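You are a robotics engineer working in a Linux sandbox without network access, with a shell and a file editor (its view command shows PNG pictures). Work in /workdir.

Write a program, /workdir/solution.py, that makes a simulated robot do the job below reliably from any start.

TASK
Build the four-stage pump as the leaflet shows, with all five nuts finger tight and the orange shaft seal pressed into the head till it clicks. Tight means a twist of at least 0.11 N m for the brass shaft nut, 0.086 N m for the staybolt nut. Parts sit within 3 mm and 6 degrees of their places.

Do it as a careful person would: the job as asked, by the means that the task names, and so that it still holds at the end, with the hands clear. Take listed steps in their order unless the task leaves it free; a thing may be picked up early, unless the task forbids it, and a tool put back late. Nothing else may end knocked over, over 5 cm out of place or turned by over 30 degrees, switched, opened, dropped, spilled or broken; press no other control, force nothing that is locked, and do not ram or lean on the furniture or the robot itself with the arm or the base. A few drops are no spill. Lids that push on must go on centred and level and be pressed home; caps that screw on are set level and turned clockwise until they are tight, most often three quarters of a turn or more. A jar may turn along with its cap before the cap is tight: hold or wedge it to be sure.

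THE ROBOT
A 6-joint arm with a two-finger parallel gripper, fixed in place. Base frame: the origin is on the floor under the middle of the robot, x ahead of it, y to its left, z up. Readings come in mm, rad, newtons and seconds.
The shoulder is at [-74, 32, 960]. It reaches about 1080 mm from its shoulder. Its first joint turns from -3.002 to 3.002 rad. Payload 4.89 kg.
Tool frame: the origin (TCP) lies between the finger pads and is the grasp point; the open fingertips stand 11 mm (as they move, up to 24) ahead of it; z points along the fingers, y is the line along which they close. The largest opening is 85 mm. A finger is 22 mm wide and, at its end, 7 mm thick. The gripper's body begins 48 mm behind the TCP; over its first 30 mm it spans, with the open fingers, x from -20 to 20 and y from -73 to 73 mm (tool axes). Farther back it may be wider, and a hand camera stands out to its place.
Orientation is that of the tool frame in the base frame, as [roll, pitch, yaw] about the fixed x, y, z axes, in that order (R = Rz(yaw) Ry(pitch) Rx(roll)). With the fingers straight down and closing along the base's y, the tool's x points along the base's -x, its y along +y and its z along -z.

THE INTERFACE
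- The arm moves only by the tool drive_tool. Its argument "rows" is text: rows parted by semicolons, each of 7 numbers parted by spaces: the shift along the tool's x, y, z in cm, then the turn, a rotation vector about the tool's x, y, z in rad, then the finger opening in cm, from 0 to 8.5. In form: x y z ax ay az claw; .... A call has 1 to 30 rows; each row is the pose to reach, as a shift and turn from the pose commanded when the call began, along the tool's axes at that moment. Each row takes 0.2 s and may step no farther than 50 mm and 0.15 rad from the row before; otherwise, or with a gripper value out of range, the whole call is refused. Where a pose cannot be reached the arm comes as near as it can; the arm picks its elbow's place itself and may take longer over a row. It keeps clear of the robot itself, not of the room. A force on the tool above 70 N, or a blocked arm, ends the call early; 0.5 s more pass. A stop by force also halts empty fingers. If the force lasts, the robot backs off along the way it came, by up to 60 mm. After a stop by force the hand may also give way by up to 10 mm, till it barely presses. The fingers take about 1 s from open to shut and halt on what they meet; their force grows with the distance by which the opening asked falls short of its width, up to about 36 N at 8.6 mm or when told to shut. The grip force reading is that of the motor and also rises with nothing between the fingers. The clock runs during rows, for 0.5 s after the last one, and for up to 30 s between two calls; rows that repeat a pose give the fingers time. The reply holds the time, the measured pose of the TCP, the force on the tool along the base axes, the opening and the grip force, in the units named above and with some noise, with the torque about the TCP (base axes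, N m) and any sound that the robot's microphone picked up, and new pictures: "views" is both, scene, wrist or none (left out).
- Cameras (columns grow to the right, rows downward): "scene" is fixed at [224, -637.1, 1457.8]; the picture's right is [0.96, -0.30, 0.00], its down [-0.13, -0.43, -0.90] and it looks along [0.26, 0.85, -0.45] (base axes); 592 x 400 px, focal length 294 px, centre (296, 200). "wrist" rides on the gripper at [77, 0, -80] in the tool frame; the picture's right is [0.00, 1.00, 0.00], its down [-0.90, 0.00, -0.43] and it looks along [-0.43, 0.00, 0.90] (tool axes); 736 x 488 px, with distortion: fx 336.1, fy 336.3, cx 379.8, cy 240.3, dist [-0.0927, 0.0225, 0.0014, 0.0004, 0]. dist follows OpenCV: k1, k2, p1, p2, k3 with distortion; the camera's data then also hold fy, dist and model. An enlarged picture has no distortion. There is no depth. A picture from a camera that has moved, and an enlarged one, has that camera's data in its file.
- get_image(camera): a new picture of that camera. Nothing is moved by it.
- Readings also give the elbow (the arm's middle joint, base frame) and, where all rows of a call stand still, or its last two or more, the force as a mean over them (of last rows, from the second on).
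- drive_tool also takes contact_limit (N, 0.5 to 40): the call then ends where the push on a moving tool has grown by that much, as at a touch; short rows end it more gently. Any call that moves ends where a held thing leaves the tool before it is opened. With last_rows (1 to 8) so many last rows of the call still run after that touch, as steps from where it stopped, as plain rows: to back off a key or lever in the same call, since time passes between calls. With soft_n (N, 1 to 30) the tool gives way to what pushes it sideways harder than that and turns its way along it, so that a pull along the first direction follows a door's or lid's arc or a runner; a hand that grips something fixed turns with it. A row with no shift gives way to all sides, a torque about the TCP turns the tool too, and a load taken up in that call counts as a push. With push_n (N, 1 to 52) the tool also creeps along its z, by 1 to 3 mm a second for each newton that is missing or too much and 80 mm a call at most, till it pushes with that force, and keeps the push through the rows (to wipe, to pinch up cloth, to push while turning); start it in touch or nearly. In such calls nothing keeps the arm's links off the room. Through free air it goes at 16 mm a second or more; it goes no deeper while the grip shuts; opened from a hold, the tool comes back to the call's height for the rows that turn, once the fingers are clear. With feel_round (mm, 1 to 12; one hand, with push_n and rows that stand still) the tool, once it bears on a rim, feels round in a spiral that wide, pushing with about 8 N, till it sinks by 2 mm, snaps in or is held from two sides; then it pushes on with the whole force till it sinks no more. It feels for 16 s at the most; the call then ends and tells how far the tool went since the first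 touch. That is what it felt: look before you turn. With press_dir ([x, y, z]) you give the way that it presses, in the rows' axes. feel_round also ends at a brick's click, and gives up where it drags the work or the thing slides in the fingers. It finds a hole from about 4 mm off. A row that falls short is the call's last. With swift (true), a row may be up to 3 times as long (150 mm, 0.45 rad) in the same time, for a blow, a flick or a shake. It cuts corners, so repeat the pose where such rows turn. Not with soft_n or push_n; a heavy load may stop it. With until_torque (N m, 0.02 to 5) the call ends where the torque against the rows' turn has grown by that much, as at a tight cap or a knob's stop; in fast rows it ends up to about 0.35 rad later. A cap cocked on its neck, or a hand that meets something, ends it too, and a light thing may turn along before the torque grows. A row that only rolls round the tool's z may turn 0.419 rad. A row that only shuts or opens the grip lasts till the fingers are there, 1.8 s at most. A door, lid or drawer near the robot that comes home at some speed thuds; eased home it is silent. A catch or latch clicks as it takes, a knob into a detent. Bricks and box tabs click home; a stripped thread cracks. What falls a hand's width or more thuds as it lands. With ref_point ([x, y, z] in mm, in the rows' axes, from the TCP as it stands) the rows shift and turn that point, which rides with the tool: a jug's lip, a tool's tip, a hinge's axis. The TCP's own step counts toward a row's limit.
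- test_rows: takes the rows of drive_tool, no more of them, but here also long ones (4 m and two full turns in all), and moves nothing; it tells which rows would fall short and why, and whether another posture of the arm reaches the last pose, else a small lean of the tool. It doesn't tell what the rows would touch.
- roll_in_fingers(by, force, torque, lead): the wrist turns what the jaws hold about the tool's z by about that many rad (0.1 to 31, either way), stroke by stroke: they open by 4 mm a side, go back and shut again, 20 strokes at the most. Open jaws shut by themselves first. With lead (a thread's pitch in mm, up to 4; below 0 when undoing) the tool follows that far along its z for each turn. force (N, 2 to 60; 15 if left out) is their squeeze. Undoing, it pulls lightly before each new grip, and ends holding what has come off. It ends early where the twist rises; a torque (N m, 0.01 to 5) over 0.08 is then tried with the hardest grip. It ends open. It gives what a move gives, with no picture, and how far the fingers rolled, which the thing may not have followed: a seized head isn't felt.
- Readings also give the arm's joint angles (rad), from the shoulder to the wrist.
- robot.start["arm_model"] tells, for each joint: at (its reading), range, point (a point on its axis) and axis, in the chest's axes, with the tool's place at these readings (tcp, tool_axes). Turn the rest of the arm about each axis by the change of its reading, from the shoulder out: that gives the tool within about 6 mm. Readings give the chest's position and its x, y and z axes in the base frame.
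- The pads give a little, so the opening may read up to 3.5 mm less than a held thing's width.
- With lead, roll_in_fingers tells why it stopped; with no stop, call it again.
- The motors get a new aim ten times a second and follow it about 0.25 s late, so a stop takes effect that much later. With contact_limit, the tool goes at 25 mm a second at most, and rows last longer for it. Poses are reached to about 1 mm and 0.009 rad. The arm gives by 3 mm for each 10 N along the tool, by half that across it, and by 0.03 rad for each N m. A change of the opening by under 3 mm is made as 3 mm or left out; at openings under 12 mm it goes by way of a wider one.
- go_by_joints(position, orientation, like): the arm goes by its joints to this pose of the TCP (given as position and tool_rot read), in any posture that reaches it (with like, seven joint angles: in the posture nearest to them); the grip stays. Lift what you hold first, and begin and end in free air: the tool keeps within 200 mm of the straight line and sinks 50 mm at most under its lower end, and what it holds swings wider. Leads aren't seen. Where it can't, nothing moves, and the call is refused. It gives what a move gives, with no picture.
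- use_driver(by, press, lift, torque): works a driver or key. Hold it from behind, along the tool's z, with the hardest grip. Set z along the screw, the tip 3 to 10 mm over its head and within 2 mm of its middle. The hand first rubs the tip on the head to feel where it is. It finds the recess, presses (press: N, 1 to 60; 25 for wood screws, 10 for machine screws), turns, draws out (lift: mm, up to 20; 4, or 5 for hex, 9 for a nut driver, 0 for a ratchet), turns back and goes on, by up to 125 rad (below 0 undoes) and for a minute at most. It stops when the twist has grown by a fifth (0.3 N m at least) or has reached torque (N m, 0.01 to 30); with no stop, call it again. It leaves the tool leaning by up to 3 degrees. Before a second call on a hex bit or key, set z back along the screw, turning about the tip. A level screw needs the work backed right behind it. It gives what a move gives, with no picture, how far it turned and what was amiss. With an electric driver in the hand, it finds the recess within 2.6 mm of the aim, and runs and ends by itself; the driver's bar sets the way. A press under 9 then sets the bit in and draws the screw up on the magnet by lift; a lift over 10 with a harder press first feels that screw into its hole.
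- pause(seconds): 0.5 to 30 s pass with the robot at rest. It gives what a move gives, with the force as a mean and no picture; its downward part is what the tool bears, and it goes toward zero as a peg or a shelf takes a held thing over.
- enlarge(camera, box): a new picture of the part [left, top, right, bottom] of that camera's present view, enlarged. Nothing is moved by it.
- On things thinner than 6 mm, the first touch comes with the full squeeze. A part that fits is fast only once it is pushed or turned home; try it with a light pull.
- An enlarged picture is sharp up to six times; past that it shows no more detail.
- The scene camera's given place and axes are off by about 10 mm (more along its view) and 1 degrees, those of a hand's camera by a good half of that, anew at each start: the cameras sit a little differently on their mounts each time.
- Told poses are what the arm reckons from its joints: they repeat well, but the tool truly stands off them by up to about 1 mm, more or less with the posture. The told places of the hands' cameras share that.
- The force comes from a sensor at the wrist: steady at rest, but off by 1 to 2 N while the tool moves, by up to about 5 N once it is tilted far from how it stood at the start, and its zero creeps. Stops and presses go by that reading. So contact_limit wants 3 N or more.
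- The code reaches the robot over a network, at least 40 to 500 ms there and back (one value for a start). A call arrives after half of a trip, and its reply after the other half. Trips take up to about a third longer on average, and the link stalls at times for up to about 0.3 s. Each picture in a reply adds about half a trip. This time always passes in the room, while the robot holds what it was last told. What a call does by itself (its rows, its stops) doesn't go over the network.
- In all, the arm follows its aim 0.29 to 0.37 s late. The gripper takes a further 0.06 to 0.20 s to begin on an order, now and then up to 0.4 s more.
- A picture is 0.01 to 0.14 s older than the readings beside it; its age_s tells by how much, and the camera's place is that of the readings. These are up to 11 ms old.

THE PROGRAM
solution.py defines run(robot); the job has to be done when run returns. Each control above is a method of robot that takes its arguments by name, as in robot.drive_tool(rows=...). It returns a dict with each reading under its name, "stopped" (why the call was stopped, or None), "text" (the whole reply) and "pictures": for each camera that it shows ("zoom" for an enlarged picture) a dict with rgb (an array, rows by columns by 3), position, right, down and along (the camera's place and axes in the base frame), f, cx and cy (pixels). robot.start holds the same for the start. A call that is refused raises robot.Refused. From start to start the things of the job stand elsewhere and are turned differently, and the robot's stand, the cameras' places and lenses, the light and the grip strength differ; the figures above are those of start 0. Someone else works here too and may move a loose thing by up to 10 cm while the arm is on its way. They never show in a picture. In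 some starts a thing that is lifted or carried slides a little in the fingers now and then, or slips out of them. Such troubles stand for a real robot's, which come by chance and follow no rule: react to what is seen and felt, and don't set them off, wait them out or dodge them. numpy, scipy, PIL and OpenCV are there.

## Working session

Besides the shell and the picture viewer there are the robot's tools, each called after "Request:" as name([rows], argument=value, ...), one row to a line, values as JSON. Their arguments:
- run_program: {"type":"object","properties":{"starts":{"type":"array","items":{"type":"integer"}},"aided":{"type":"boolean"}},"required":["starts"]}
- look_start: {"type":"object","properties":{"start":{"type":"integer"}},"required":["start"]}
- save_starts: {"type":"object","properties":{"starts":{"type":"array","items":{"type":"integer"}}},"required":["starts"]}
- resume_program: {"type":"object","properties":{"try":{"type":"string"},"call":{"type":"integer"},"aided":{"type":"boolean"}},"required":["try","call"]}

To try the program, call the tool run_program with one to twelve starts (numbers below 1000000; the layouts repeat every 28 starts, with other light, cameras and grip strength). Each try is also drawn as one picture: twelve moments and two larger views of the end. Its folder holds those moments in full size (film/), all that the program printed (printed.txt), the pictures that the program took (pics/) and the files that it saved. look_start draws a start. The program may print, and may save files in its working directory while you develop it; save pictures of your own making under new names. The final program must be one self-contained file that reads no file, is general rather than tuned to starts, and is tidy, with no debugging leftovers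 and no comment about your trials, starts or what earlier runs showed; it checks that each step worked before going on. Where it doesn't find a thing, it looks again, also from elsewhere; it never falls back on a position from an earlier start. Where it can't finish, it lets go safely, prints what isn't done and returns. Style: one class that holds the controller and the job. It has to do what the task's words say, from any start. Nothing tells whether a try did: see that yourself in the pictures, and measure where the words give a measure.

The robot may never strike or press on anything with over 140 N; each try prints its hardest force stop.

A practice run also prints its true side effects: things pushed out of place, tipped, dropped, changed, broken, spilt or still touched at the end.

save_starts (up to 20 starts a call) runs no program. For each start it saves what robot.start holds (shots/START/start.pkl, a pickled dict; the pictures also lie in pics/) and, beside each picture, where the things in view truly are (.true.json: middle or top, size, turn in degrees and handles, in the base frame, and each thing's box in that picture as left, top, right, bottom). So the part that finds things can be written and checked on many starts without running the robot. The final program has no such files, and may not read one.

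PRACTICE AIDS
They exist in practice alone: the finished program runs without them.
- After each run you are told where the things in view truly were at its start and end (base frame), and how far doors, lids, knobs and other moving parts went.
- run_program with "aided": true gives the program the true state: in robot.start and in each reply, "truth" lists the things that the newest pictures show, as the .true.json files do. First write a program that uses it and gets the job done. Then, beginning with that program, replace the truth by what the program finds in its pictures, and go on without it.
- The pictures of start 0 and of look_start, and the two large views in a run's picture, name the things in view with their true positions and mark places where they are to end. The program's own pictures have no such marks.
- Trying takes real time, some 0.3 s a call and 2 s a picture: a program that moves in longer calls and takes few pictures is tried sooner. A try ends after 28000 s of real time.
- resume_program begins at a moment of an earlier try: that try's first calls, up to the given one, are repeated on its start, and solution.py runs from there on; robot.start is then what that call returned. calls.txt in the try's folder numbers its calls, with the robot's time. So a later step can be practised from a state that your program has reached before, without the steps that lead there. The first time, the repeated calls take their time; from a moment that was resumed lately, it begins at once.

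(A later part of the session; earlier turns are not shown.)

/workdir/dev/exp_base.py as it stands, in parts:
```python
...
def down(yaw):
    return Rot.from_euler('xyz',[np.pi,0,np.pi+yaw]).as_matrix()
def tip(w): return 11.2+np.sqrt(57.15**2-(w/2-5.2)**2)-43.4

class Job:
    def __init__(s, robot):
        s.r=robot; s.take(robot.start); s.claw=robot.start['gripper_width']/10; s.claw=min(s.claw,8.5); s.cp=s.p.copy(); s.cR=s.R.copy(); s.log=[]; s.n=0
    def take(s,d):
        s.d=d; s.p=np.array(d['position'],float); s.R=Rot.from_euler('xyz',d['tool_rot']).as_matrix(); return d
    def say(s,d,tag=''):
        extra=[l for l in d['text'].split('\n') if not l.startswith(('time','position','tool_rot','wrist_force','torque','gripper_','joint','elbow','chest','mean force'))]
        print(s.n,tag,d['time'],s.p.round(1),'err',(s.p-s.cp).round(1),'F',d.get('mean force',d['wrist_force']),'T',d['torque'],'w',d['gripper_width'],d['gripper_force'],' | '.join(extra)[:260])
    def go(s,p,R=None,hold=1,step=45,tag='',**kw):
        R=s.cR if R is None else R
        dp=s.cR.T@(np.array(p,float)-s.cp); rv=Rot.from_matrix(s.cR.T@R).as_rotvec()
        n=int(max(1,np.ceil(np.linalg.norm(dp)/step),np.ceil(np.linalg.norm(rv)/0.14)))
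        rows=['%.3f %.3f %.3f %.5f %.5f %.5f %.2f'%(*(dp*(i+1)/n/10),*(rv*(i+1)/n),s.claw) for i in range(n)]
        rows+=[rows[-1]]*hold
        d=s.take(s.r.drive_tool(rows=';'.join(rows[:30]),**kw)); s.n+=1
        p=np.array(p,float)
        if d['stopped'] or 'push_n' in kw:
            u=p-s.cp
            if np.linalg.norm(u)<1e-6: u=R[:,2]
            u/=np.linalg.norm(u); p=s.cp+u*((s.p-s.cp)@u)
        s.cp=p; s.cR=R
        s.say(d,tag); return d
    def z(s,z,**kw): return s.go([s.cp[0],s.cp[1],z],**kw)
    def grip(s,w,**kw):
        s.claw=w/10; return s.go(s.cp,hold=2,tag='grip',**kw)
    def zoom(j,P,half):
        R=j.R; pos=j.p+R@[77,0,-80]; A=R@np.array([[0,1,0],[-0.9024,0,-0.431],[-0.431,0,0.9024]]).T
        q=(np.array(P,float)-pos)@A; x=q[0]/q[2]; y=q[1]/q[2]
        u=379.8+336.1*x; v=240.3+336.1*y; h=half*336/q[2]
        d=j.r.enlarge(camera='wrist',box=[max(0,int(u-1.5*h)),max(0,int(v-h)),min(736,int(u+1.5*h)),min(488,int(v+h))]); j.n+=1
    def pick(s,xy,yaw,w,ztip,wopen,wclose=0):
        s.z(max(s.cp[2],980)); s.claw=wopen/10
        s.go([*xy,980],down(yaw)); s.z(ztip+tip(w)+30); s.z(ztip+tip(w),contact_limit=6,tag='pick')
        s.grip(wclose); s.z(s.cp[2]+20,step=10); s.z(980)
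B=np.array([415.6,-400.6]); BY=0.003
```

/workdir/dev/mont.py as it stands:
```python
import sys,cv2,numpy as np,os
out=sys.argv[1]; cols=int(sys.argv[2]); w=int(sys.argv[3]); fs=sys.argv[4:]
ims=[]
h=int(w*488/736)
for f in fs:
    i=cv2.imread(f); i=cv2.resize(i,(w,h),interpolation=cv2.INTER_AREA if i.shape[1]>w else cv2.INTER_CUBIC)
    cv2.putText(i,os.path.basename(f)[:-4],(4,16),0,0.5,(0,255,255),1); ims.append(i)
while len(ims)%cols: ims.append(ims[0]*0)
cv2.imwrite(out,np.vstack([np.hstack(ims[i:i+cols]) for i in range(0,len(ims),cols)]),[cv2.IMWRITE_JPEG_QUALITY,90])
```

```bash
cd /workdir; head -36 runs/010_start7/printed.txt | cut -c1-300; python3 -c "
import pickle,numpy as np
for s in [0,7,12,19,21,23,24,20]:
    d=pickle.load(open(f'shots/{s}/start.pkl','rb')); print(s,d['joint angles'],d['arm_model']['range'])
"
```

```text
1  2.2 [ 330.  -188.9  949.8] err [ 0.   1.1 -0.2] F [-0.3, -0.5, 0.6] T [0.09, -0.06, -0.01] w 85.3 0.1 
near -150
    would fall short: row 2 (row 2: the arm would meet the robot's body; short by 58.0 mm and 0.0 rad; no clear posture reaches the last pose from here; it does with the tool turned by [0.227, 0.122, 0.0] rad about the base axes) ['stopped', 'would fall short', 'pictures']
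near -120
    would fall short: row 2 (row 2: the arm would meet the robot's body; short by 58.0 mm and 0.0 rad; no clear posture reaches the last pose from here; it does with the tool turned by [0.14, 0.227, 0.0] rad about the base axes) ['stopped', 'would fall short', 'pictures']
near -90
    would fall short: row 2 (row 2: the arm would meet the robot's body; short by 58.0 mm and 0.0 rad; no clear posture reaches the last pose from here; it does with the tool turned by [0.0, 0.262, 0.0] rad about the base axes) ['stopped', 'would fall short', 'pictures']
near -60
    would fall short: row 2 (row 2: the arm would meet the robot's body; short by 58.0 mm and 0.0 rad; no clear posture reaches the last pose from here; it does with the tool turned by [-0.122, 0.227, 0.0] rad about the base axes) ['stopped', 'would fall short', 'pictures']
near -30
    would fall short: row 2 (row 2: the arm would meet the robot's body; short by 58.0 mm and 0.0 rad; no clear posture reaches the last pose from here; it does with the tool turned by [-0.07, 0.244, 0.0] rad about the base axes) ['stopped', 'would fall short', 'pictures']
near 0
    would fall short: row 2 (row 2: the arm would meet the robot's body; short by 58.0 mm and 0.0 rad; no clear posture reaches the last pose from here; it does with the tool turned by [-0.262, 0.0, 0.0] rad about the base axes) ['stopped', 'would fall short', 'pictures']
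near 30
    would fall short: row 2 (row 2: the arm would meet the robot's body; short by 58.0 mm and 0.0 rad; no clear posture reaches the last pose from here; it does with the tool turned by [-0.227, -0.122, 0.0] rad about the base axes) ['stopped', 'would fall short', 'pictures']
near 60
    would fall short: row 2 (row 2: the arm would meet the robot's body; short by 58.0 mm and 0.0 rad; no clear posture reaches the last pose from here; it does with the tool turned by [-0.14, -0.227, 0.0] rad about the base axes) ['stopped', 'would fall short', 'pictures']
near 90
    would fall short: row 2 (row 2: the arm would meet the robot's body; short by 58.0 mm and 0.0 rad; no clear posture reaches the last pose from here; it does with the tool turned by [0.0, -0.262, 0.0] rad about the base axes) ['stopped', 'would fall short', 'pictures']
near 120
    would fall short: row 1, 2 (row 1: joint 6 at its end (1 is at the shoulder); short by 4.0 mm and 0.087 rad; another posture of the arm reaches the last pose) ['stopped', 'would fall short', 'pictures']
near 150
    would fall short: row 1, 2 (row 1: joint 6 at its end (1 is at the shoulder); short by 23.0 mm and 0.593 rad; no clear posture reaches the last pose from here; it does with the tool turned by [0.07, -0.244, 0.0] rad about the base axes) ['stopped', 'would fall short', 'pictures']
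near 179
    would fall short: row 1, 2 (row 1: joint 6 at its end (1 is at the shoulder); short by 35.0 mm and 1.1 rad; no clear posture reaches the last pose from here; it does with the tool turned by [0.262, 0.0, 0.0] rad about the base axes) ['stopped', 'would fall short', 'pictures']
far 900 0 [ 0.  0. -1.]
    every row is in reach ['stopped', 'every row is in reach', 'pictures']
far 900 0.2 [ 0.14 -0.14 -0.98]
    every row is in reach ['stopped', 'every row is in reach', 'pictures']
far 900 0.4 [ 0.27 -0.28 -0.92]
    every row is in reach ['stopped', 'every row is in reach', 'pictures']
far 900 0.6 [ 0.39 -0.41 -0.83]
    every row is in reach ['stopped', 'every row is in reach', 'pictures']
far 920 0 [ 0.  0. -1.]
    every row is in reach ['stopped', 'every row is in reach', 'pictures']
far 920 0.2 [ 0.14 -0.14 -0.98]
0 [1.333, 0.066, 0.0, 1.438, 1.504, 1.571, 1.333] [[-2.96706, 2.96706], [-1.65806, 1.95477], [0.0, 0.0], [0.03491, 2.86234], [-1.15192, 4.76475], [-2.96706, 2.96706], [-3.05433, 3.05433]]
7 [-0.564, -0.014, 0.0, 1.669, 1.656, 1.571, -0.564] [[-2.96706, 2.96706], [-1.65806, 1.95477], [0.0, 0.0], [0.03491, 2.86234], [-1.15192, 4.76475], [-2.96706, 2.96706], [-3.05433, 3.05433]]
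12 [-0.845, -0.169, 0.0, 1.705, 1.534, 1.573, -0.845] [[-2.96706, 2.96706], [-1.65806, 1.95477], [0.0, 0.0], [0.03491, 2.86234], [-1.15192, 4.76475], [-2.96706, 2.96706], [-3.05433, 3.05433]]
19 [-0.534, 0.03, 0.0, 1.44, 1.471, 1.571, -0.534] [[-2.96706, 2.96706], [-1.65806, 1.95477], [0.0, 0.0], [0.03491, 2.86234], [-1.15192, 4.76475], [-2.96706, 2.96706], [-3.05433, 3.05433]]
21 [-0.958, 0.101, 0.0, 1.388, 1.489, 1.571, -0.956] [[-2.96706, 2.96706], [-1.65806, 1.95477], [0.0, 0.0], [0.03491, 2.86234], [-1.15192, 4.76475], [-2.96706, 2.96706], [-3.05433, 3.05433]]
23 [-1.072, 0.14, 0.0, 1.44, 1.58, 1.571, -1.072] [[-2.96706, 2.96706], [-1.65806, 1.95477], [0.0, 0.0], [0.03491, 2.86234], [-1.15192, 4.76475], [-2.96706, 2.96706], [-3.05433, 3.05433]]
24 [-1.655, 0.049, 0.0, 1.539, 1.588, 1.571, -1.655] [[-2.96706, 2.96706], [-1.65806, 1.95477], [0.0, 0.0], [0.03491, 2.86234], [-1.15192, 4.76475], [-2.96706, 2.96706], [-3.05433, 3.05433]]
20 [-0.49, -0.017, 0.0, 1.658, 1.641, 1.571, -0.49] [[-2.96706, 2.96706], [-1.65806, 1.95477], [0.0, 0.0], [0.03491, 2.86234], [-1.15192, 4.76475], [-2.96706, 2.96706], [-3.05433, 3.05433]]
```

```bash
cd /workdir; sed -n 66,72p runs/009_start7/calls.txt; cp dev/exp_base.py solution.py; cat >> solution.py <<'E'
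def run(robot):
    j=Job(robot)
    j.cR=down(BY); j.cp=np.array([*B,980.])
    def ins(zend,wopen,z0=930,lim=12):
        j.go([*B,960],down(BY)); j.z(z0); j.z(zend,contact_limit=lim,tag='ins')
        j.grip(wopen); j.z(980)
    a=np.arctan2(-120,219); t=-0.3; R=down(a)@Rot.from_rotvec([0,-t,0]).as_matrix()
    P=np.array([279,-120,741+11*np.sin(abs(t))])-R[:,2]*tip(21)
    j.claw=4; j.go([P[0],P[1],980],R); j.z(P[2]+30); j.z(P[2],contact_limit=5,tag='tilt',views='wrist'); j.grip(0); j.z(P[2]+80,views='wrist')
    Q=P+[150,-60,0]; j.go(Q+[0,0,80]); j.z(Q[2]+15); j.z(Q[2]-3,contact_limit=4,tag='set'); j.grip(40); j.z(900,views='wrist')
    j.pick((429,-180),0,21,743,40); ins(865,30)
    j.pick((502,-241),0,76,757,85); ins(865,85)
    j.pick((296,-231),np.radians(151-150),58,740.7,72); ins(865,64)
    j.pick((533,-328),0,21,743,40); ins(865,30)
    j.pick((618,-370),0,76,757,85); ins(865,85)
    j.pick((487,-696),np.radians(-16+30),58,740.7,72); ins(865,64,lim=8)
    j.zoom([*B,870],40)
    j.pick((610,54),np.radians(-88+60),19,743,40)
    j.go([*B,960],down(BY)); j.zoom(j.p+[0,0,-20],25); j.z(940); j.z(880,contact_limit=5,tag='nut',views='wrist')
    for k in range(3):
        d=j.take(robot.roll_in_fingers(by=20,lead=1.75,torque=0.16)); j.say(d,'roll'); print(d['text'])
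        robot.get_image(camera='wrist')
E
```

```text
66 134.0 s drive_tool
67 135.8 s drive_tool
68 137.8 s drive_tool
69 139.6 s drive_tool
70 140.0 s enlarge
71 141.6 s drive_tool
72 144.2 s drive_tool
```

Request:
resume_program(try="009_start7", call=69)

```text
start 7: the program ran to its end; ended at 481 s after 100 calls; force stops 0; side effects: none; picture: runs/011_start7/film.png
truly, at the start (base frame, mm): stage chamber middle [618.0, -370.0, 753.0], turned 173.0 degrees; stage impeller middle [279.0, -326.0, 746.0], turned 159.0 degrees; spacer sleeve middle [303.0, -494.0, 745.0], turned 157.0 degrees; stage chamber middle [548.0, -112.0, 753.0], turned -109.0 degrees; stage impeller middle [387.0, -551.0, 746.0], turned -43.0 degrees; spacer sleeve middle [279.0, -120.0, 745.0], turned 2.0 degrees; stage chamber middle [502.0, -241.0, 753.0], turned 13.0 degrees; stage impeller middle [296.0, -231.0, 746.0], turned 151.0 degrees; spacer sleeve middle [533.0, -328.0, 745.0], turned -99.0 degrees; stage chamber middle [370.0, -118.0, 753.0], turned -72.0 degrees; stage impeller middle [487.0, -696.0, 746.0], turned -16.0 degrees; outer jacket middle [475.0, 10.0, 786.0], turned 173.0 degrees; pump head middle [553.0, -543.0, 752.0], turned 52.0 degrees; brass shaft nut middle [610.0, 54.0, 745.0], turned -88.0 degrees; orange shaft seal middle [256.0, -486.0, 745.0], turned -177.0 degrees; staybolt nut middle [524.0, -796.0, 745.0], turned 35.0 degrees
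truly, at the end (base frame, mm): stage chamber middle [415.0, -401.0, 857.0], turned 173.0 degrees; stage chamber middle [415.0, -400.0, 818.0], turned -110.0 degrees; stage impeller middle [415.0, -400.0, 818.0], turned -30.0 degrees; stage chamber middle [503.0, -245.0, 753.0], turned 13.0 degrees; stage chamber middle [415.0, -400.0, 796.0], turned -69.0 degrees; stage impeller middle [415.0, -400.0, 862.0], turned -29.0 degrees; outer jacket middle [475.0, 10.0, 786.0], turned 173.0 degrees; pump head middle [553.0, -543.0, 752.0], turned 52.0 degrees; brass shaft nut middle [415.0, -400.0, 874.0], turned 89.0 degrees; orange shaft seal middle [256.0, -486.0, 745.0], turned -177.0 degrees; staybolt nut middle [524.0, -796.0, 745.0], turned 35.0 degrees; staybolt nut middle [338.0, -794.0, 745.0], turned 16.0 degrees; staybolt nut middle [246.0, -614.0, 745.0], turned -82.0 degrees; staybolt nut middle [336.0, -647.0, 745.0], turned 3.0 degrees; leaflet middle [804.0, -402.0, 873.0], turned -97.0 degrees
  324.4 [612.5  52.3 790.5] err [ 2.5 -1.7  2.7] F [-0.4, -0.2, -0.7] T [0.02, -0.05, 0.01] w 18.7 43.8 
90  326.6 [612.1  52.5 982.6] err [ 2.1 -1.5  2.6] F [-0.4, 0.2, 0.1] T [-0.04, -0.01, 0.0] w 18.7 43.6 
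91  330.1 [ 414.9 -401.4  960.4] err [-0.7 -0.8  0.4] F [-0.7, 0.8, 0.2] T [-0.13, -0.08, 0.0] w 18.7 44.1 
93  332.1 [ 415.2 -401.5  940.7] err [-0.4 -0.9  0.7] F [-0.2, -0.4, 0.5] T [0.05, 0.0, 0.0] w 18.7 44.2 
94 nut 334.7 [ 417.6 -400.2  909.8] err [2.  0.4 0. ] F [3.1, 0.8, -0.3] T [-0.04, -0.01, 0.02] w 18.7 43.6 stopped in row 2: the force on the tool changed by as much as was asked; the commanded pose now lies on the row's line, as far along as the tool got
94 roll 399.1 [ 415.3 -400.1  904.4] err [-0.3  0.5 -5.4] F [-1.29, 0.07, 0.16] T [-0.03, -0.11, -0.01] w 29.1 0.1 fingers rolled: 19.373 | strokes: 7
time: 399.1
position: [415.3, -400.1, 904.4]
tool_rot: [3.136, -0.016, -0.534]
wrist_force: [-1.0, 0.2, 0.4]
mean force: [-1.29, 0.07, 0.16]
torque: [-0.03, -0.11, -0.01]
gripper_width: 29.1
gripper_force: 0.1
joint angles: [-1.1, 0.227, 0.0, 1.967, 2.21, 1.567, 2.576]
elbow: [110.2, -82.1, 1374.1]
chest position: [0.2, -0.1, 959.9]
chest axes: [[1.0, 0.0, 0.0], [0.0, 1.0, 0.0], [0.0, 0.0, 1.0]]
fingers rolled: 19.373
strokes: 7
94 roll 461.8 [ 415.6 -400.   901.4] err [ 0.   0.6 -8.4] F [0.21, 0.43, -0.17] T [-0.11, 0.02, -0.01] w 28.9 0.0 fingers rolled: 15.708 | strokes: 6
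time: 461.8
position: [415.6, -400.0, 901.4]
tool_rot: [3.123, -0.009, -0.536]
wrist_force: [0.0, 0.8, -0.3]
mean force: [0.21, 0.43, -0.17]
torque: [-0.11, 0.02, -0.01]
gripper_width: 28.9
gripper_force: 0.0
joint angles: [-1.091, 0.234, 0.0, 1.97, 2.222, 1.583, 2.587]
elbow: [112.0, -83.9, 1373.0]
chest position: [0.2, -0.1, 959.9]
chest axes: [[1.0, 0.0, 0.0], [0.0, 1.0, 0.0], [0.0, 0.0, 1.0]]
fingers rolled: 15.708
strokes: 6
94 roll 479.9 [ 415.3 -400.1  905.1] err [-0.3  0.5 -4.7] F [-0.26, -1.38, 1.07] T [0.23, -0.12, -0.19] w 9.1 43.9 fingers rolled: 0.0 | strokes: 0 | stopped: the grip shut on nothing
time: 479.9
position: [415.3, -400.1, 905.1]
tool_rot: [-3.135, 0.017, 2.608]
wrist_force: [-0.3, -1.1, -0.2]
mean force: [-0.26, -1.38, 1.07]
torque: [0.23, -0.12, -0.19]
gripper_width: 9.1
gripper_force: 43.9
joint angles: [-1.1, 0.227, 0.0, 1.969, 2.213, 1.567, -0.565]
elbow: [109.9, -82.1, 1374.1]
chest position: [0.2, -0.1, 959.9]
chest axes: [[1.0, 0.0, 0.0], [0.0, 1.0, 0.0], [0.0, 0.0, 1.0]]
fingers rolled: 0.0
strokes: 0
stopped: the grip shut on nothing
```

```bash
cd /workdir; grep -E "^[0-9]+ (ins|grip|rest|tilt|set|pick|nut)" runs/011_start7/printed.txt | cut -c1-140; tail -8 runs/011_start7/calls.txt; python3 dev/mont.py out/a.jpg 3 600 $(ls runs/011_start7/pics/*{zoom,wrist}.png | sort | tail -9)
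```

```text
3 tilt 146.8 [ 285.2 -123.2  768.6] err [-0.2  0.3  0.7] F [-0.3, -0.4, 0.6] T [0.04, -0.03, -0.05] w 39.5 0.0 
4 grip 149.3 [ 285.2 -123.2  768.8] err [-0.2  0.3  0.9] F [0.08, -0.33, 0.94] T [0.01, 0.01, -0.03] w 20.8 43.9 
8 set 156.6 [ 435.2 -183.   768.6] err [-0.2  0.5  0. ] F [0.7, 0.0, 1.2] T [-0.01, 0.08, 0.01] w 20.8 43.6 stopped in row 2: the force on t
9 grip 158.6 [ 435.2 -183.   768.6] err [-0.2  0.5  0. ] F [0.4, 0.03, 0.56] T [-0.03, 0.06, 0.02] w 40.3 0.0 
14 pick 169.1 [ 429.2 -179.5  767.3] err [ 0.2  0.5 -0.4] F [-0.3, -0.6, 0.5] T [0.09, -0.03, -0.01] w 40.3 0.0 
15 grip 171.3 [ 429.2 -179.5  767.3] err [ 0.2  0.5 -0.4] F [-0.31, -0.48, 0.57] T [0.04, 0.02, 0.01] w 20.8 43.8 
20 ins 182.5 [ 415.5 -400.2  865.3] err [-0.1  0.4  0.3] F [-0.8, 0.1, 0.5] T [-0.01, -0.09, 0.01] w 20.8 44.4 
21 grip 184.5 [ 415.3 -400.6  864.6] err [-0.3  0.  -0.4] F [-0.62, 0.11, 0.41] T [0.02, -0.08, 0.01] w 29.6 0.0 
26 pick 194.4 [ 501.4 -240.2  771.2] err [-0.6  0.8 -0.4] F [-0.6, -0.4, 0.0] T [0.07, -0.09, 0.0] w 85.3 0.0 
27 grip 196.6 [ 501.4 -240.4  771.5] err [-0.6  0.6 -0.1] F [-0.28, -0.18, 0.41] T [-0.07, -0.02, 0.01] w 75.7 43.0 
32 ins 205.1 [ 415.2 -400.4  934.5] err [-0.4  0.2  0. ] F [-0.3, -0.3, 2.3] T [-0.02, -0.06, 0.0] w 0.0 31.3 stopped in row 1: the force on
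33 grip 207.9 [ 415.2 -400.1  934. ] err [-0.4  0.5 -0.5] F [-0.41, -0.45, 0.27] T [0.12, -0.06, 0.0] w 85.3 0.0 
38 pick 217.7 [ 296.1 -230.2  760.6] err [0.1 0.8 0.1] F [-0.4, -0.3, -0.1] T [0.07, -0.04, -0.01] w 72.3 0.0 
39 grip 219.9 [ 296.1 -230.1  761. ] err [0.1 0.9 0.5] F [-0.61, 0.39, 2.37] T [0.02, -0.08, -0.03] w 56.7 42.9 
44 ins 231.2 [ 415.6 -400.5  864.9] err [ 0.   0.1 -0.1] F [0.1, -0.2, 0.4] T [0.02, 0.0, 0.01] w 56.7 42.4 
45 grip 233.2 [ 415.6 -400.5  865. ] err [0.  0.1 0. ] F [-0.11, -0.02, 0.72] T [0.0, -0.05, 0.01] w 64.7 0.0 
50 pick 243.2 [ 533.1 -328.6  767.4] err [ 0.1 -0.6 -0.3] F [-0.2, -0.6, 0.5] T [0.09, -0.02, 0.01] w 39.5 0.1 
51 grip 245.4 [ 533.  -328.5  767.4] err [ 0.  -0.5 -0.3] F [-0.45, -0.56, 0.41] T [0.08, -0.08, 0.01] w 20.8 43.4 
56 ins 256.4 [ 415.2 -400.2  873.8] err [-0.4  0.4  0. ] F [-1.0, 0.0, 1.4] T [0.02, -0.11, 0.0] w 20.8 43.6 stopped in row 3: the force on 
57 grip 258.2 [ 415.3 -400.2  873.8] err [-0.3  0.4  0. ] F [-0.72, -0.25, 0.39] T [0.04, -0.1, 0.01] w 29.6 0.2 
62 pick 268.1 [ 618.2 -370.9  772.4] err [ 0.2 -0.9  0.8] F [-0.7, -0.5, 0.5] T [0.08, -0.07, 0.0] w 85.3 0.0 
63 grip 270.5 [ 618.1 -370.7  772.6] err [ 0.1 -0.7  1. ] F [-0.44, -0.5, 0.72] T [0.17, 0.01, 0.01] w 75.9 43.3 
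68 ins 281.6 [ 415.4 -401.   876.5] err [-0.2 -0.4  0. ] F [0.0, -0.4, 1.2] T [0.05, -0.1, 0.0] w 75.9 43.2 stopped in row 3: the force on t
69 grip 283.6 [ 415.4 -401.   876.5] err [-0.2 -0.4  0. ] F [-0.26, -0.4, 0.49] T [0.05, -0.02, 0.0] w 85.3 0.1 
74 pick 294.0 [ 485.9 -696.8  760.1] err [-1.1 -0.8 -0.4] F [-0.5, -0.2, 0.4] T [0.05, -0.05, 0.01] w 72.3 0.0 
75 grip 296.2 [ 486.1 -696.5  761. ] err [-0.9 -0.5  0.5] F [-0.64, 0.05, 2.23] T [0.06, 0.01, -0.01] w 56.7 42.6 
80 ins 307.0 [ 414.1 -400.6  896.4] err [-1.5  0.   0. ] F [-3.7, 1.4, -2.1] T [0.03, 0.0, -0.02] w 56.7 42.5 stopped in row 2: the force on
81 grip 308.8 [ 415.2 -401.7  897.5] err [-0.4 -1.1  1.1] F [-1.08, 0.32, -0.19] T [-0.01, 0.01, -0.01] w 64.7 0.1 
87 pick 320.6 [612.8  52.6 770.7] err [ 2.8 -1.4  2.9] F [-0.3, -0.3, 0.3] T [0.06, -0.02, 0.02] w 39.5 0.1 
88 grip 322.8 [612.8  52.6 770.7] err [ 2.8 -1.4  2.9] F [-0.15, -0.38, 0.28] T [0.05, 0.02, 0.02] w 18.7 43.5 
94 nut 334.7 [ 417.6 -400.2  909.8] err [2.  0.4 0. ] F [3.1, 0.8, -0.3] T [-0.04, -0.01, 0.02] w 18.7 43.6 stopped in row 2: the force on t
162 332.1 s drive_tool
163 334.7 s drive_tool
164 399.1 s roll_in_fingers
165 399.5 s get_image
166 461.8 s roll_in_fingers
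167 462.1 s get_image
168 479.9 s roll_in_fingers
169 480.3 s get_image
```

View /workdir/out/a.jpg

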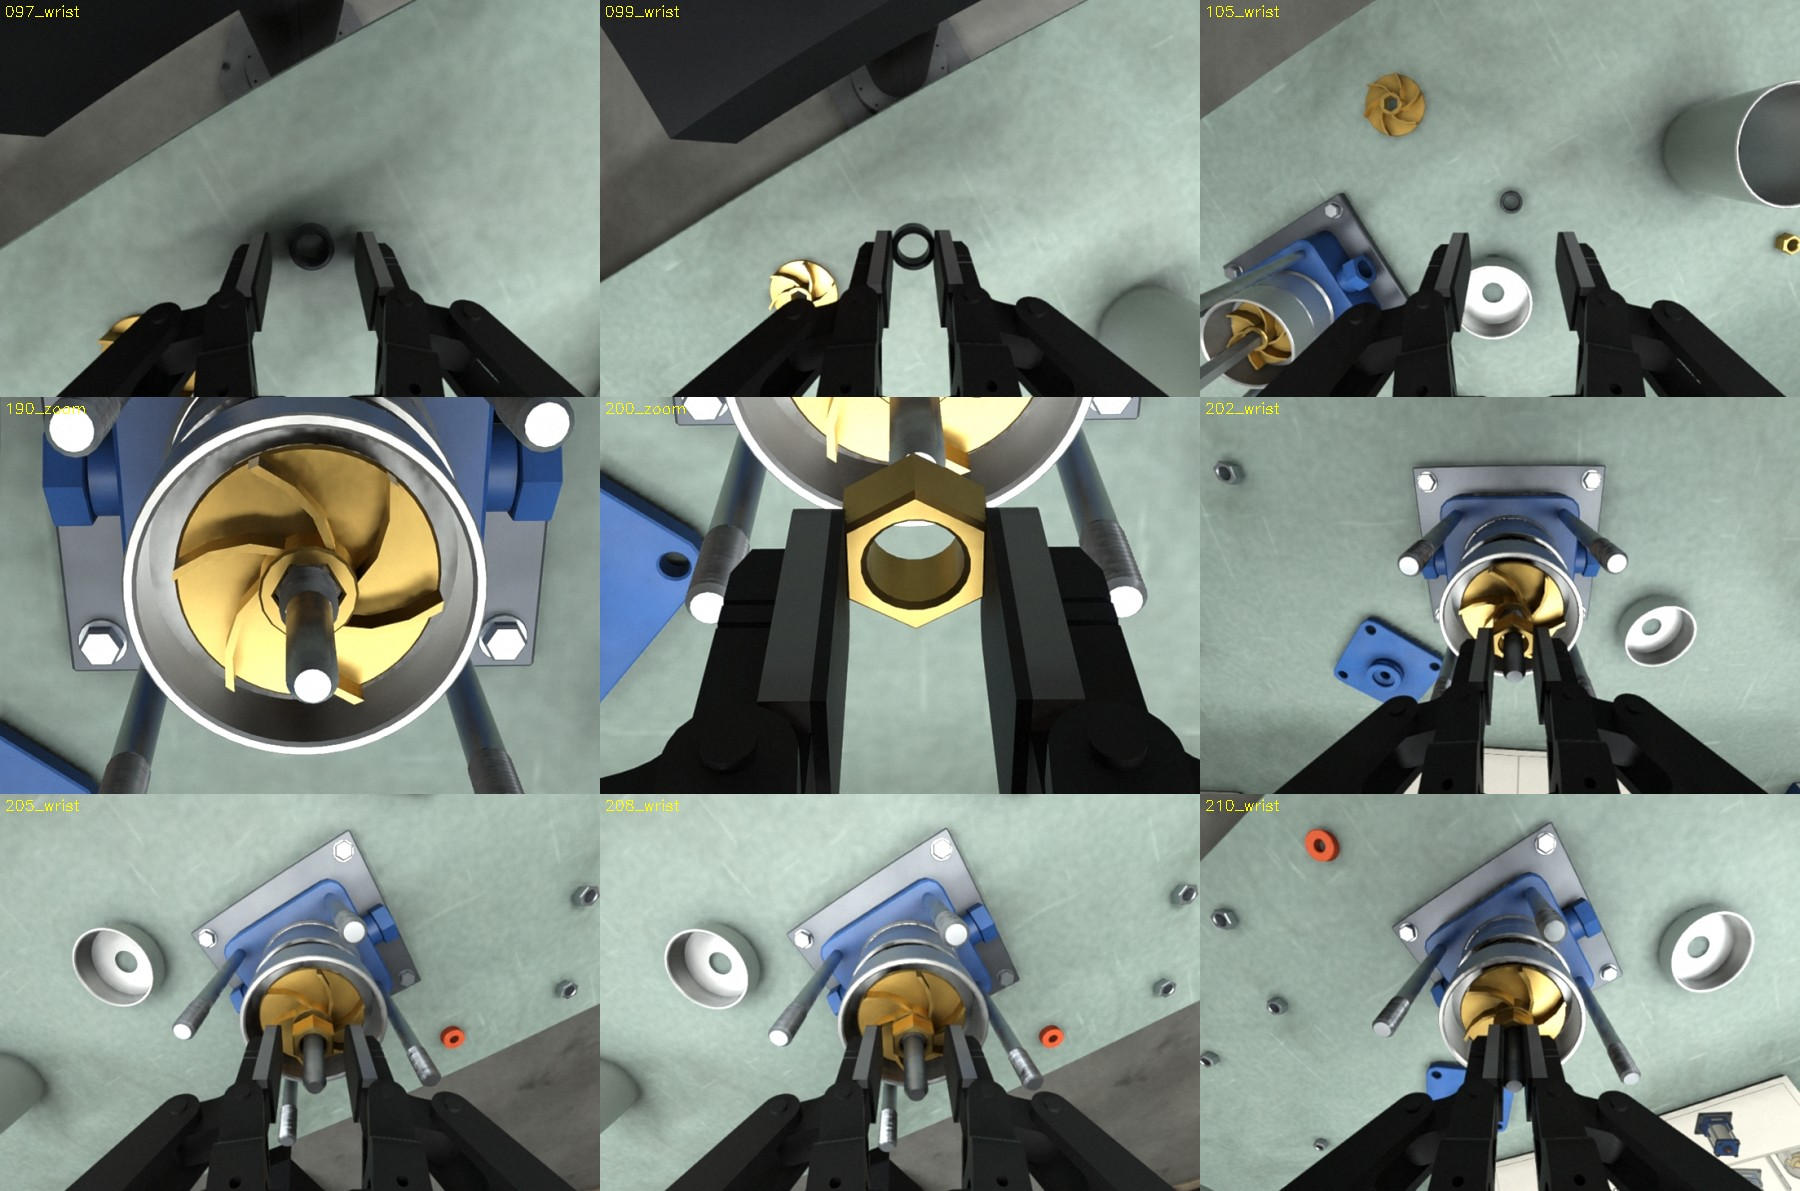

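```bash
cd /workdir; grep -E "^(2[6-9]|3[0-2]|8[0-8]) " runs/011_start7/printed.txt | cut -c1-330
```

```text
26 pick 194.4 [ 501.4 -240.2  771.2] err [-0.6  0.8 -0.4] F [-0.6, -0.4, 0.0] T [0.07, -0.09, 0.0] w 85.3 0.0 
27 grip 196.6 [ 501.4 -240.4  771.5] err [-0.6  0.6 -0.1] F [-0.28, -0.18, 0.41] T [-0.07, -0.02, 0.01] w 75.7 43.0 
28  198.2 [ 501.9 -240.6  791.3] err [-0.1  0.4 -0.3] F [0.0, 0.1, -2.6] T [-0.01, 0.01, 0.0] w 75.7 43.2 
29  199.9 [ 502.2 -241.1  919.3] err [ 0.2 -0.1  0. ] F [-0.5, -0.1, -0.1] T [0.01, -0.04, -0.01] w 28.3 1.2 stopped in row 4: the held thing left the tool; the commanded pose is now the measured one
30  202.2 [ 414.8 -400.3  960.1] err [-0.8  0.3  0.1] F [-0.3, 0.4, 0.3] T [-0.04, -0.03, -0.02] w 0.0 32.0 
31  203.6 [ 415.2 -400.3  934.5] err [-0.4  0.3  4.5] F [-1.2, 2.5, 13.6] T [0.1, 0.05, 0.0] w 0.0 31.2 
32 ins 205.1 [ 415.2 -400.4  934.5] err [-0.4  0.2  0. ] F [-0.3, -0.3, 2.3] T [-0.02, -0.06, 0.0] w 0.0 31.3 stopped in row 1: the force on the tool changed by as much as was asked; the commanded pose now lies on the row's line, as far along as the tool got
80 ins 307.0 [ 414.1 -400.6  896.4] err [-1.5  0.   0. ] F [-3.7, 1.4, -2.1] T [0.03, 0.0, -0.02] w 56.7 42.5 stopped in row 2: the force on the tool changed by as much as was asked; the commanded pose now lies on the row's line, as far along as the tool got
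81 grip 308.8 [ 415.2 -401.7  897.5] err [-0.4 -1.1  1.1] F [-1.08, 0.32, -0.19] T [-0.01, 0.01, -0.01] w 64.7 0.1 
82  310.5 [ 415.2 -401.3  980.6] err [-0.4 -0.7  0.6] F [-0.3, -0.4, -0.5] T [0.05, 0.0, -0.01] w 64.7 0.0 
84  312.5 [ 415.2 -401.4  980.5] err [-0.4 -0.8  0.5] F [-0.53, -0.72, -0.09] T [0.1, -0.06, 0.0] w 64.7 0.0 
85  315.9 [611.4  52.4 982.7] err [ 1.4 -1.6  2.7] F [-0.8, -0.1, 0.3] T [-0.01, -0.1, 0.0] w 39.5 0.1 
86  318.1 [612.8  52.3 800.4] err [ 2.8 -1.7  2.6] F [0.0, -0.3, 0.2] T [0.03, 0.03, 0.01] w 39.5 0.1 
87 pick 320.6 [612.8  52.6 770.7] err [ 2.8 -1.4  2.9] F [-0.3, -0.3, 0.3] T [0.06, -0.02, 0.02] w 39.5 0.1 
88 grip 322.8 [612.8  52.6 770.7] err [ 2.8 -1.4  2.9] F [-0.15, -0.38, 0.28] T [0.05, 0.02, 0.02] w 18.7 43.5 
```

```bash
cd /workdir; python3 - <<'E'
s=open('dev/exp_base.py').read()
a=s.index("        p=np.array(p,float)\n        if d['stopped']"); b=s.index("        s.say(d,tag); return d")
s=s[:a]+'''        p=np.array(p,float); s.want=p
        if d['stopped'] or 'push_n' in kw or np.linalg.norm(p-s.p)>5:
            s.cp=s.p.copy(); s.cR=s.R.copy() if 'measured' in d['text'] else R
        else:
            s.cp=p+0.5*(s.p-p); s.cR=Rot.from_rotvec(0.3*Rot.from_matrix(s.R@R.T).as_rotvec()).as_matrix()@R
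        s.wR=R
'''+s[b:]
s=s.replace("R=s.cR if R is None else R","R=s.wR if R is None else R").replace("s.log=[]; s.n=0","s.log=[]; s.n=0; s.wR=s.R; s.want=s.p")
s=s.replace("s.go([s.cp[0],s.cp[1],z],**kw)","s.go([s.want[0],s.want[1],z],**kw)").replace("(s.p-s.cp).round(1)","(s.p-s.want).round(1)").replace("s.go(s.cp,hold=2,tag='grip'","s.go([*s.want[:2],s.cp[2]],hold=2,tag='grip'")
s=s.replace("s.z(s.cp[2]+20,step=10); s.z(980)","s.z(s.cp[2]+20,step=10); s.z(980); assert s.d['gripper_width']>w-4 and s.d['gripper_force']>10")
open('dev/exp_base.py','w').write(s)
E
cp dev/exp_base.py solution.py; cat >> solution.py <<'E'
def run(robot):
    j=Job(robot)
    def ins(zend,wopen,z0=930,lim=12):
        j.go([*B,960],down(BY)); j.z(z0); j.z(zend,contact_limit=lim,tag='ins')
        j.grip(wopen); j.z(980)
    j.pick((503,-245),0,76,757,85); ins(865,85)
    j.pick((296,-231),np.radians(151-150),58,740.7,72); ins(865,64)
    j.pick((533,-328),0,21,743,40); ins(865,30)
    j.pick((618,-370),0,76,757,85); ins(865,85)
    j.pick((487,-696),np.radians(-16+30),58,740.7,72); ins(865,64,lim=8)
    j.zoom([*B,870],40)
    j.pick((610,54),np.radians(-88+60),19,742,40)
    j.go([*B,960],down(BY)); j.zoom(j.p+[0,0,-20],25); j.z(940); j.z(880,contact_limit=8,tag='nut',views='wrist')
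    for k in range(4):
        t=time.time()
        d=j.take(robot.roll_in_fingers(by=31,lead=1.75,torque=0.16)); j.say(d,'roll'); print(time.time()-t)
        robot.get_image(camera='wrist')
        if d['stopped']: break
E
```

```text
(no output)
```

Request:
resume_program(try="011_start7", call=98)

```text
start 7: the program crashed; ended at 289 s after 43 calls; force stops 0; side effects: none; picture: runs/012_start7/film.png
truly, at the start (base frame, mm): stage chamber middle [618.0, -370.0, 753.0], turned 173.0 degrees; stage impeller middle [279.0, -326.0, 746.0], turned 159.0 degrees; spacer sleeve middle [303.0, -494.0, 745.0], turned 157.0 degrees; stage chamber middle [548.0, -112.0, 753.0], turned -109.0 degrees; stage impeller middle [387.0, -551.0, 746.0], turned -43.0 degrees; spacer sleeve middle [279.0, -120.0, 745.0], turned 2.0 degrees; stage chamber middle [502.0, -241.0, 753.0], turned 13.0 degrees; stage impeller middle [296.0, -231.0, 746.0], turned 151.0 degrees; spacer sleeve middle [533.0, -328.0, 745.0], turned -99.0 degrees; stage chamber middle [370.0, -118.0, 753.0], turned -72.0 degrees; stage impeller middle [487.0, -696.0, 746.0], turned -16.0 degrees; outer jacket middle [475.0, 10.0, 786.0], turned 173.0 degrees; pump head middle [553.0, -543.0, 752.0], turned 52.0 degrees; brass shaft nut middle [610.0, 54.0, 745.0], turned -88.0 degrees; orange shaft seal middle [256.0, -486.0, 745.0], turned -177.0 degrees; staybolt nut middle [524.0, -796.0, 745.0], turned 35.0 degrees
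truly, at the end (base frame, mm): stage chamber middle [619.0, -380.0, 753.0], turned 174.0 degrees; stage chamber middle [415.0, -400.0, 818.0], turned -110.0 degrees; stage chamber middle [415.0, -400.0, 840.0], turned 15.0 degrees; stage impeller middle [415.0, -400.0, 840.0], turned 150.0 degrees; spacer sleeve middle [415.0, -400.0, 851.0], turned -96.0 degrees; stage chamber middle [415.0, -400.0, 796.0], turned -69.0 degrees; stage impeller middle [487.0, -696.0, 746.0], turned -16.0 degrees; outer jacket middle [475.0, 10.0, 786.0], turned 173.0 degrees; pump head middle [553.0, -543.0, 752.0], turned 52.0 degrees; orange shaft seal middle [256.0, -486.0, 745.0], turned -177.0 degrees; staybolt nut middle [524.0, -796.0, 745.0], turned 35.0 degrees; staybolt nut middle [338.0, -794.0, 745.0], turned 16.0 degrees; staybolt nut middle [246.0, -614.0, 745.0], turned -82.0 degrees; staybolt nut middle [336.0, -647.0, 745.0], turned 3.0 degrees; leaflet middle [804.0, -402.0, 873.0], turned -97.0 degrees
.2  0.3  0.2] F [-0.14, -0.24, 0.42] T [0.04, -0.01, 0.0] w 20.8 43.5 
30  262.4 [ 532.7 -328.6  787.5] err [-0.3 -0.6 -0.5] F [-0.3, -0.3, -0.2] T [0.03, -0.04, -0.02] w 20.8 43.7 
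31  264.6 [ 533.4 -328.   980.2] err [0.4 0.  0.2] F [-0.2, -0.4, -0.7] T [0.06, 0.0, -0.01] w 20.8 43.4 
32  266.7 [ 416.3 -401.3  959.4] err [ 0.7 -0.7 -0.6] F [0.1, -0.2, -0.3] T [0.02, 0.04, -0.01] w 20.8 43.6 
33  268.1 [ 415.9 -400.8  929.9] err [ 0.3 -0.2 -0.1] F [-0.4, 0.0, 0.5] T [-0.01, -0.04, 0.0] w 20.8 44.0 
34 ins 271.7 [ 414.9 -400.3  876.6] err [-0.7  0.3 11.6] F [0.3, -0.1, 0.9] T [0.0, 0.0, 0.0] w 20.8 43.6 stopped in row 2: the force on the tool changed by as much as was asked; the commanded pose now lies on the row's line, as far along as the tool got
35 grip 273.6 [ 415.8 -401.3  876.5] err [ 0.2 -0.7 -0.1] F [-0.05, 0.27, 0.5] T [-0.05, 0.01, 0.01] w 29.6 0.0 
36  275.4 [ 415.7 -400.5  979.5] err [ 0.1  0.1 -0.5] F [-0.3, 0.2, -0.1] T [-0.04, -0.02, -0.01] w 29.6 0.1 
37  276.8 [ 415.8 -400.5  979.6] err [ 0.2  0.1 -0.4] F [-0.2, 0.1, -0.3] T [-0.03, -0.01, -0.01] w 29.6 0.1 
38  279.0 [ 618.2 -369.7  979.9] err [ 0.2  0.3 -0.1] F [-0.8, -0.5, 0.3] T [0.06, -0.1, -0.01] w 85.3 0.1 
39  281.1 [ 617.5 -370.2  801.6] err [-0.5 -0.2 -0. ] F [0.3, -0.6, 0.6] T [0.08, 0.07, 0.02] w 85.3 0.0 
40 pick 283.4 [ 617.9 -370.1  771.6] err [-0.1 -0.1 -0. ] F [-0.3, 0.2, 0.7] T [-0.04, -0.04, 0.01] w 85.3 0.1 
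41 grip 285.7 [ 618.5 -369.4  772.1] err [0.5 0.6 0.5] F [-0.49, 0.03, 0.5] T [0.01, -0.1, 0.03] w 75.9 43.4 
42  287.5 [ 618.2 -370.   791.7] err [ 0.2  0.  -0.2] F [-0.3, 0.4, -2.3] T [-0.06, -0.01, -0.01] w 75.9 42.9 
43  289.2 [ 618.  -369.9  937.9] err [  0.    0.1 -42.1] F [-0.6, -0.4, -1.0] T [0.06, -0.09, -0.01] w 34.1 0.9 stopped in row 4: the held thing left the tool; the commanded pose is now the measured one
Traceback (most recent call last):
  File "solution.py", line 51, in run
    j.pick((618,-370),0,76,757,85); ins(865,85)
    ~~~~~~^^^^^^^^^^^^^^^^^^^^^^^^
  File "solution.py", line 41, in pick
    s.grip(wclose); s.z(s.cp[2]+20,step=10); s.z(980); assert s.d['gripper_width']>w-4 and s.d['gripper_force']>10
                                                              ^^^^^^^^^^^^^^^^^^^^^^^^^^^^^^^^^^^^^^^^^^^^^^^^^^^^
AssertionError
```

```bash
cd /workdir; tail -1 runs/012_start7/calls.txt; cp dev/exp_base.py solution.py; cat >> solution.py <<'E'
def run(robot):
    j=Job(robot)
    def ins(zend,wopen,z0=930,lim=12):
        j.go([*B,975],down(BY),views='wrist'); j.z(z0); j.z(zend,contact_limit=lim,tag='ins')
        j.grip(wopen); j.z(980)
    j.pick((619,-380),0,76,747,85); ins(865,85)
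    j.pick((487,-696),np.radians(-16+30),58,740.7,72); ins(865,64,lim=8)
    j.zoom([*B,870],40)
    j.pick((610,54),np.radians(-88+60),19,742,40)
    j.go([*B,960],down(BY)); j.zoom(j.p+[0,0,-20],25); j.z(940); j.z(880,contact_limit=8,tag='nut',views='wrist')
    for k in range(4):
        t=time.time()
        d=j.take(robot.roll_in_fingers(by=31,lead=1.75,torque=0.16)); j.say(d,'roll'); print(time.time()-t)
        robot.get_image(camera='wrist')
        if d['stopped']: break
E
```

```text
141 289.2 s drive_tool
```

Request:
resume_program(try="012_start7", call=141)

```text
start 7: the program crashed; ended at 304 s after 7 calls; force stops 0; side effects: none; picture: runs/013_start7/film.png
truly, at the start (base frame, mm): stage chamber middle [618.0, -370.0, 753.0], turned 173.0 degrees; stage impeller middle [279.0, -326.0, 746.0], turned 159.0 degrees; spacer sleeve middle [303.0, -494.0, 745.0], turned 157.0 degrees; stage chamber middle [548.0, -112.0, 753.0], turned -109.0 degrees; stage impeller middle [387.0, -551.0, 746.0], turned -43.0 degrees; spacer sleeve middle [279.0, -120.0, 745.0], turned 2.0 degrees; stage chamber middle [502.0, -241.0, 753.0], turned 13.0 degrees; stage impeller middle [296.0, -231.0, 746.0], turned 151.0 degrees; spacer sleeve middle [533.0, -328.0, 745.0], turned -99.0 degrees; stage chamber middle [370.0, -118.0, 753.0], turned -72.0 degrees; stage impeller middle [487.0, -696.0, 746.0], turned -16.0 degrees; outer jacket middle [475.0, 10.0, 786.0], turned 173.0 degrees; pump head middle [553.0, -543.0, 752.0], turned 52.0 degrees; brass shaft nut middle [610.0, 54.0, 745.0], turned -88.0 degrees; orange shaft seal middle [256.0, -486.0, 745.0], turned -177.0 degrees; staybolt nut middle [524.0, -796.0, 745.0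], turned 35.0 degrees
truly, at the end (base frame, mm): stage chamber middle [617.0, -345.0, 753.0], turned 174.0 degrees; stage chamber middle [415.0, -400.0, 818.0], turned -110.0 degrees; stage chamber middle [415.0, -400.0, 840.0], turned 15.0 degrees; stage impeller middle [415.0, -400.0, 840.0], turned 150.0 degrees; spacer sleeve middle [415.0, -400.0, 851.0], turned -98.0 degrees; stage chamber middle [415.0, -400.0, 796.0], turned -69.0 degrees; stage impeller middle [487.0, -696.0, 746.0], turned -16.0 degrees; outer jacket middle [475.0, 10.0, 786.0], turned 173.0 degrees; pump head middle [553.0, -543.0, 752.0], turned 52.0 degrees; orange shaft seal middle [256.0, -486.0, 745.0], turned -177.0 degrees; staybolt nut middle [524.0, -796.0, 745.0], turned 35.0 degrees; staybolt nut middle [338.0, -794.0, 745.0], turned 16.0 degrees; staybolt nut middle [246.0, -614.0, 745.0], turned -82.0 degrees; staybolt nut middle [336.0, -647.0, 745.0], turned 3.0 degrees; leaflet middle [804.0, -402.0, 873.0], turned -97.0 degrees
1  291.8 [ 617.  -369.3  980. ] err [0. 0. 0.] F [-0.1, -0.1, -0.6] T [0.01, 0.02, -0.02] w 76.4 0.2 heard: thud
2  293.2 [ 618.4 -380.1  979.9] err [-0.6 -0.1 -0.1] F [-0.6, 0.5, -0.3] T [-0.07, -0.06, 0.0] w 85.3 0.0 
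3  295.4 [ 619.7 -379.8  791.6] err [ 0.7  0.2 -0. ] F [-0.4, -0.2, 0.4] T [0.02, -0.04, 0.0] w 85.3 0.0 
4 pick 297.4 [ 619.8 -379.9  775.7] err [ 0.8  0.1 14.1] F [-0.3, -0.8, 1.5] T [0.05, 0.0, 0.01] w 85.3 0.1 stopped in row 1: the force on the tool changed by as much as was asked; the commanded pose now lies on the row's line, as far along as the tool got
5 grip 300.4 [ 619.6 -383.4  789. ] err [ 0.6 -3.4 13.3] F [-1.37, -4.25, 26.38] T [-0.1, 0.01, 0.02] w 0.0 33.5 
6  301.8 [ 617.5 -376.1  794.9] err [ -1.5   3.9 -14.1] F [-0.9, 0.3, -1.1] T [-0.04, -0.09, 0.0] w 0.0 28.0 stopped in row 4: the held thing left the tool; the commanded pose is now the measured one
7  304.1 [ 618.6 -380.1  980.2] err [-0.4 -0.1  0.2] F [0.0, 0.1, -0.1] T [-0.02, 0.02, 0.01] w 0.0 28.3 
Traceback (most recent call last):
  File "solution.py", line 48, in run
    j.pick((619,-380),0,76,747,85); ins(865,85)
    ~~~~~~^^^^^^^^^^^^^^^^^^^^^^^^
  File "solution.py", line 41, in pick
    s.grip(wclose); s.z(s.cp[2]+20,step=10); s.z(980); assert s.d['gripper_width']>w-4 and s.d['gripper_force']>10
                                                              ^^^^^^^^^^^^^^^^^^^^^^^^^^^^^^^^^^^^^^^^^^^^^^^^^^^^
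AssertionError
```

```bash
cd /workdir; tail -1 runs/013_start7/calls.txt; cp dev/exp_base.py solution.py; cat >> solution.py <<'E'
def run(robot):
    j=Job(robot)
    def ins(zend,wopen,z0=930,lim=12):
        j.go([*B,975],down(BY),views='wrist'); j.z(z0); j.z(zend,contact_limit=lim,tag='ins')
        j.grip(wopen); j.z(980)
    j.pick((617,-345),0,76,747,85); ins(865,85)
    j.pick((487,-696),np.radians(-16+30),58,740.7,72); ins(865,64,lim=8)
    j.zoom([*B,870],40)
    j.pick((610,54),np.radians(-88+60),19,742,40)
    j.go([*B,960],down(BY)); j.zoom(j.p+[0,0,-20],25); j.z(940); j.z(880,contact_limit=8,tag='nut',views='wrist')
    for k in range(4):
        t=time.time()
        d=j.take(robot.roll_in_fingers(by=31,lead=1.75,torque=0.16)); j.say(d,'roll'); print(time.time()-t)
        robot.get_image(camera='wrist')
        if d['stopped']: break
E
```

```text
148 304.1 s drive_tool
```

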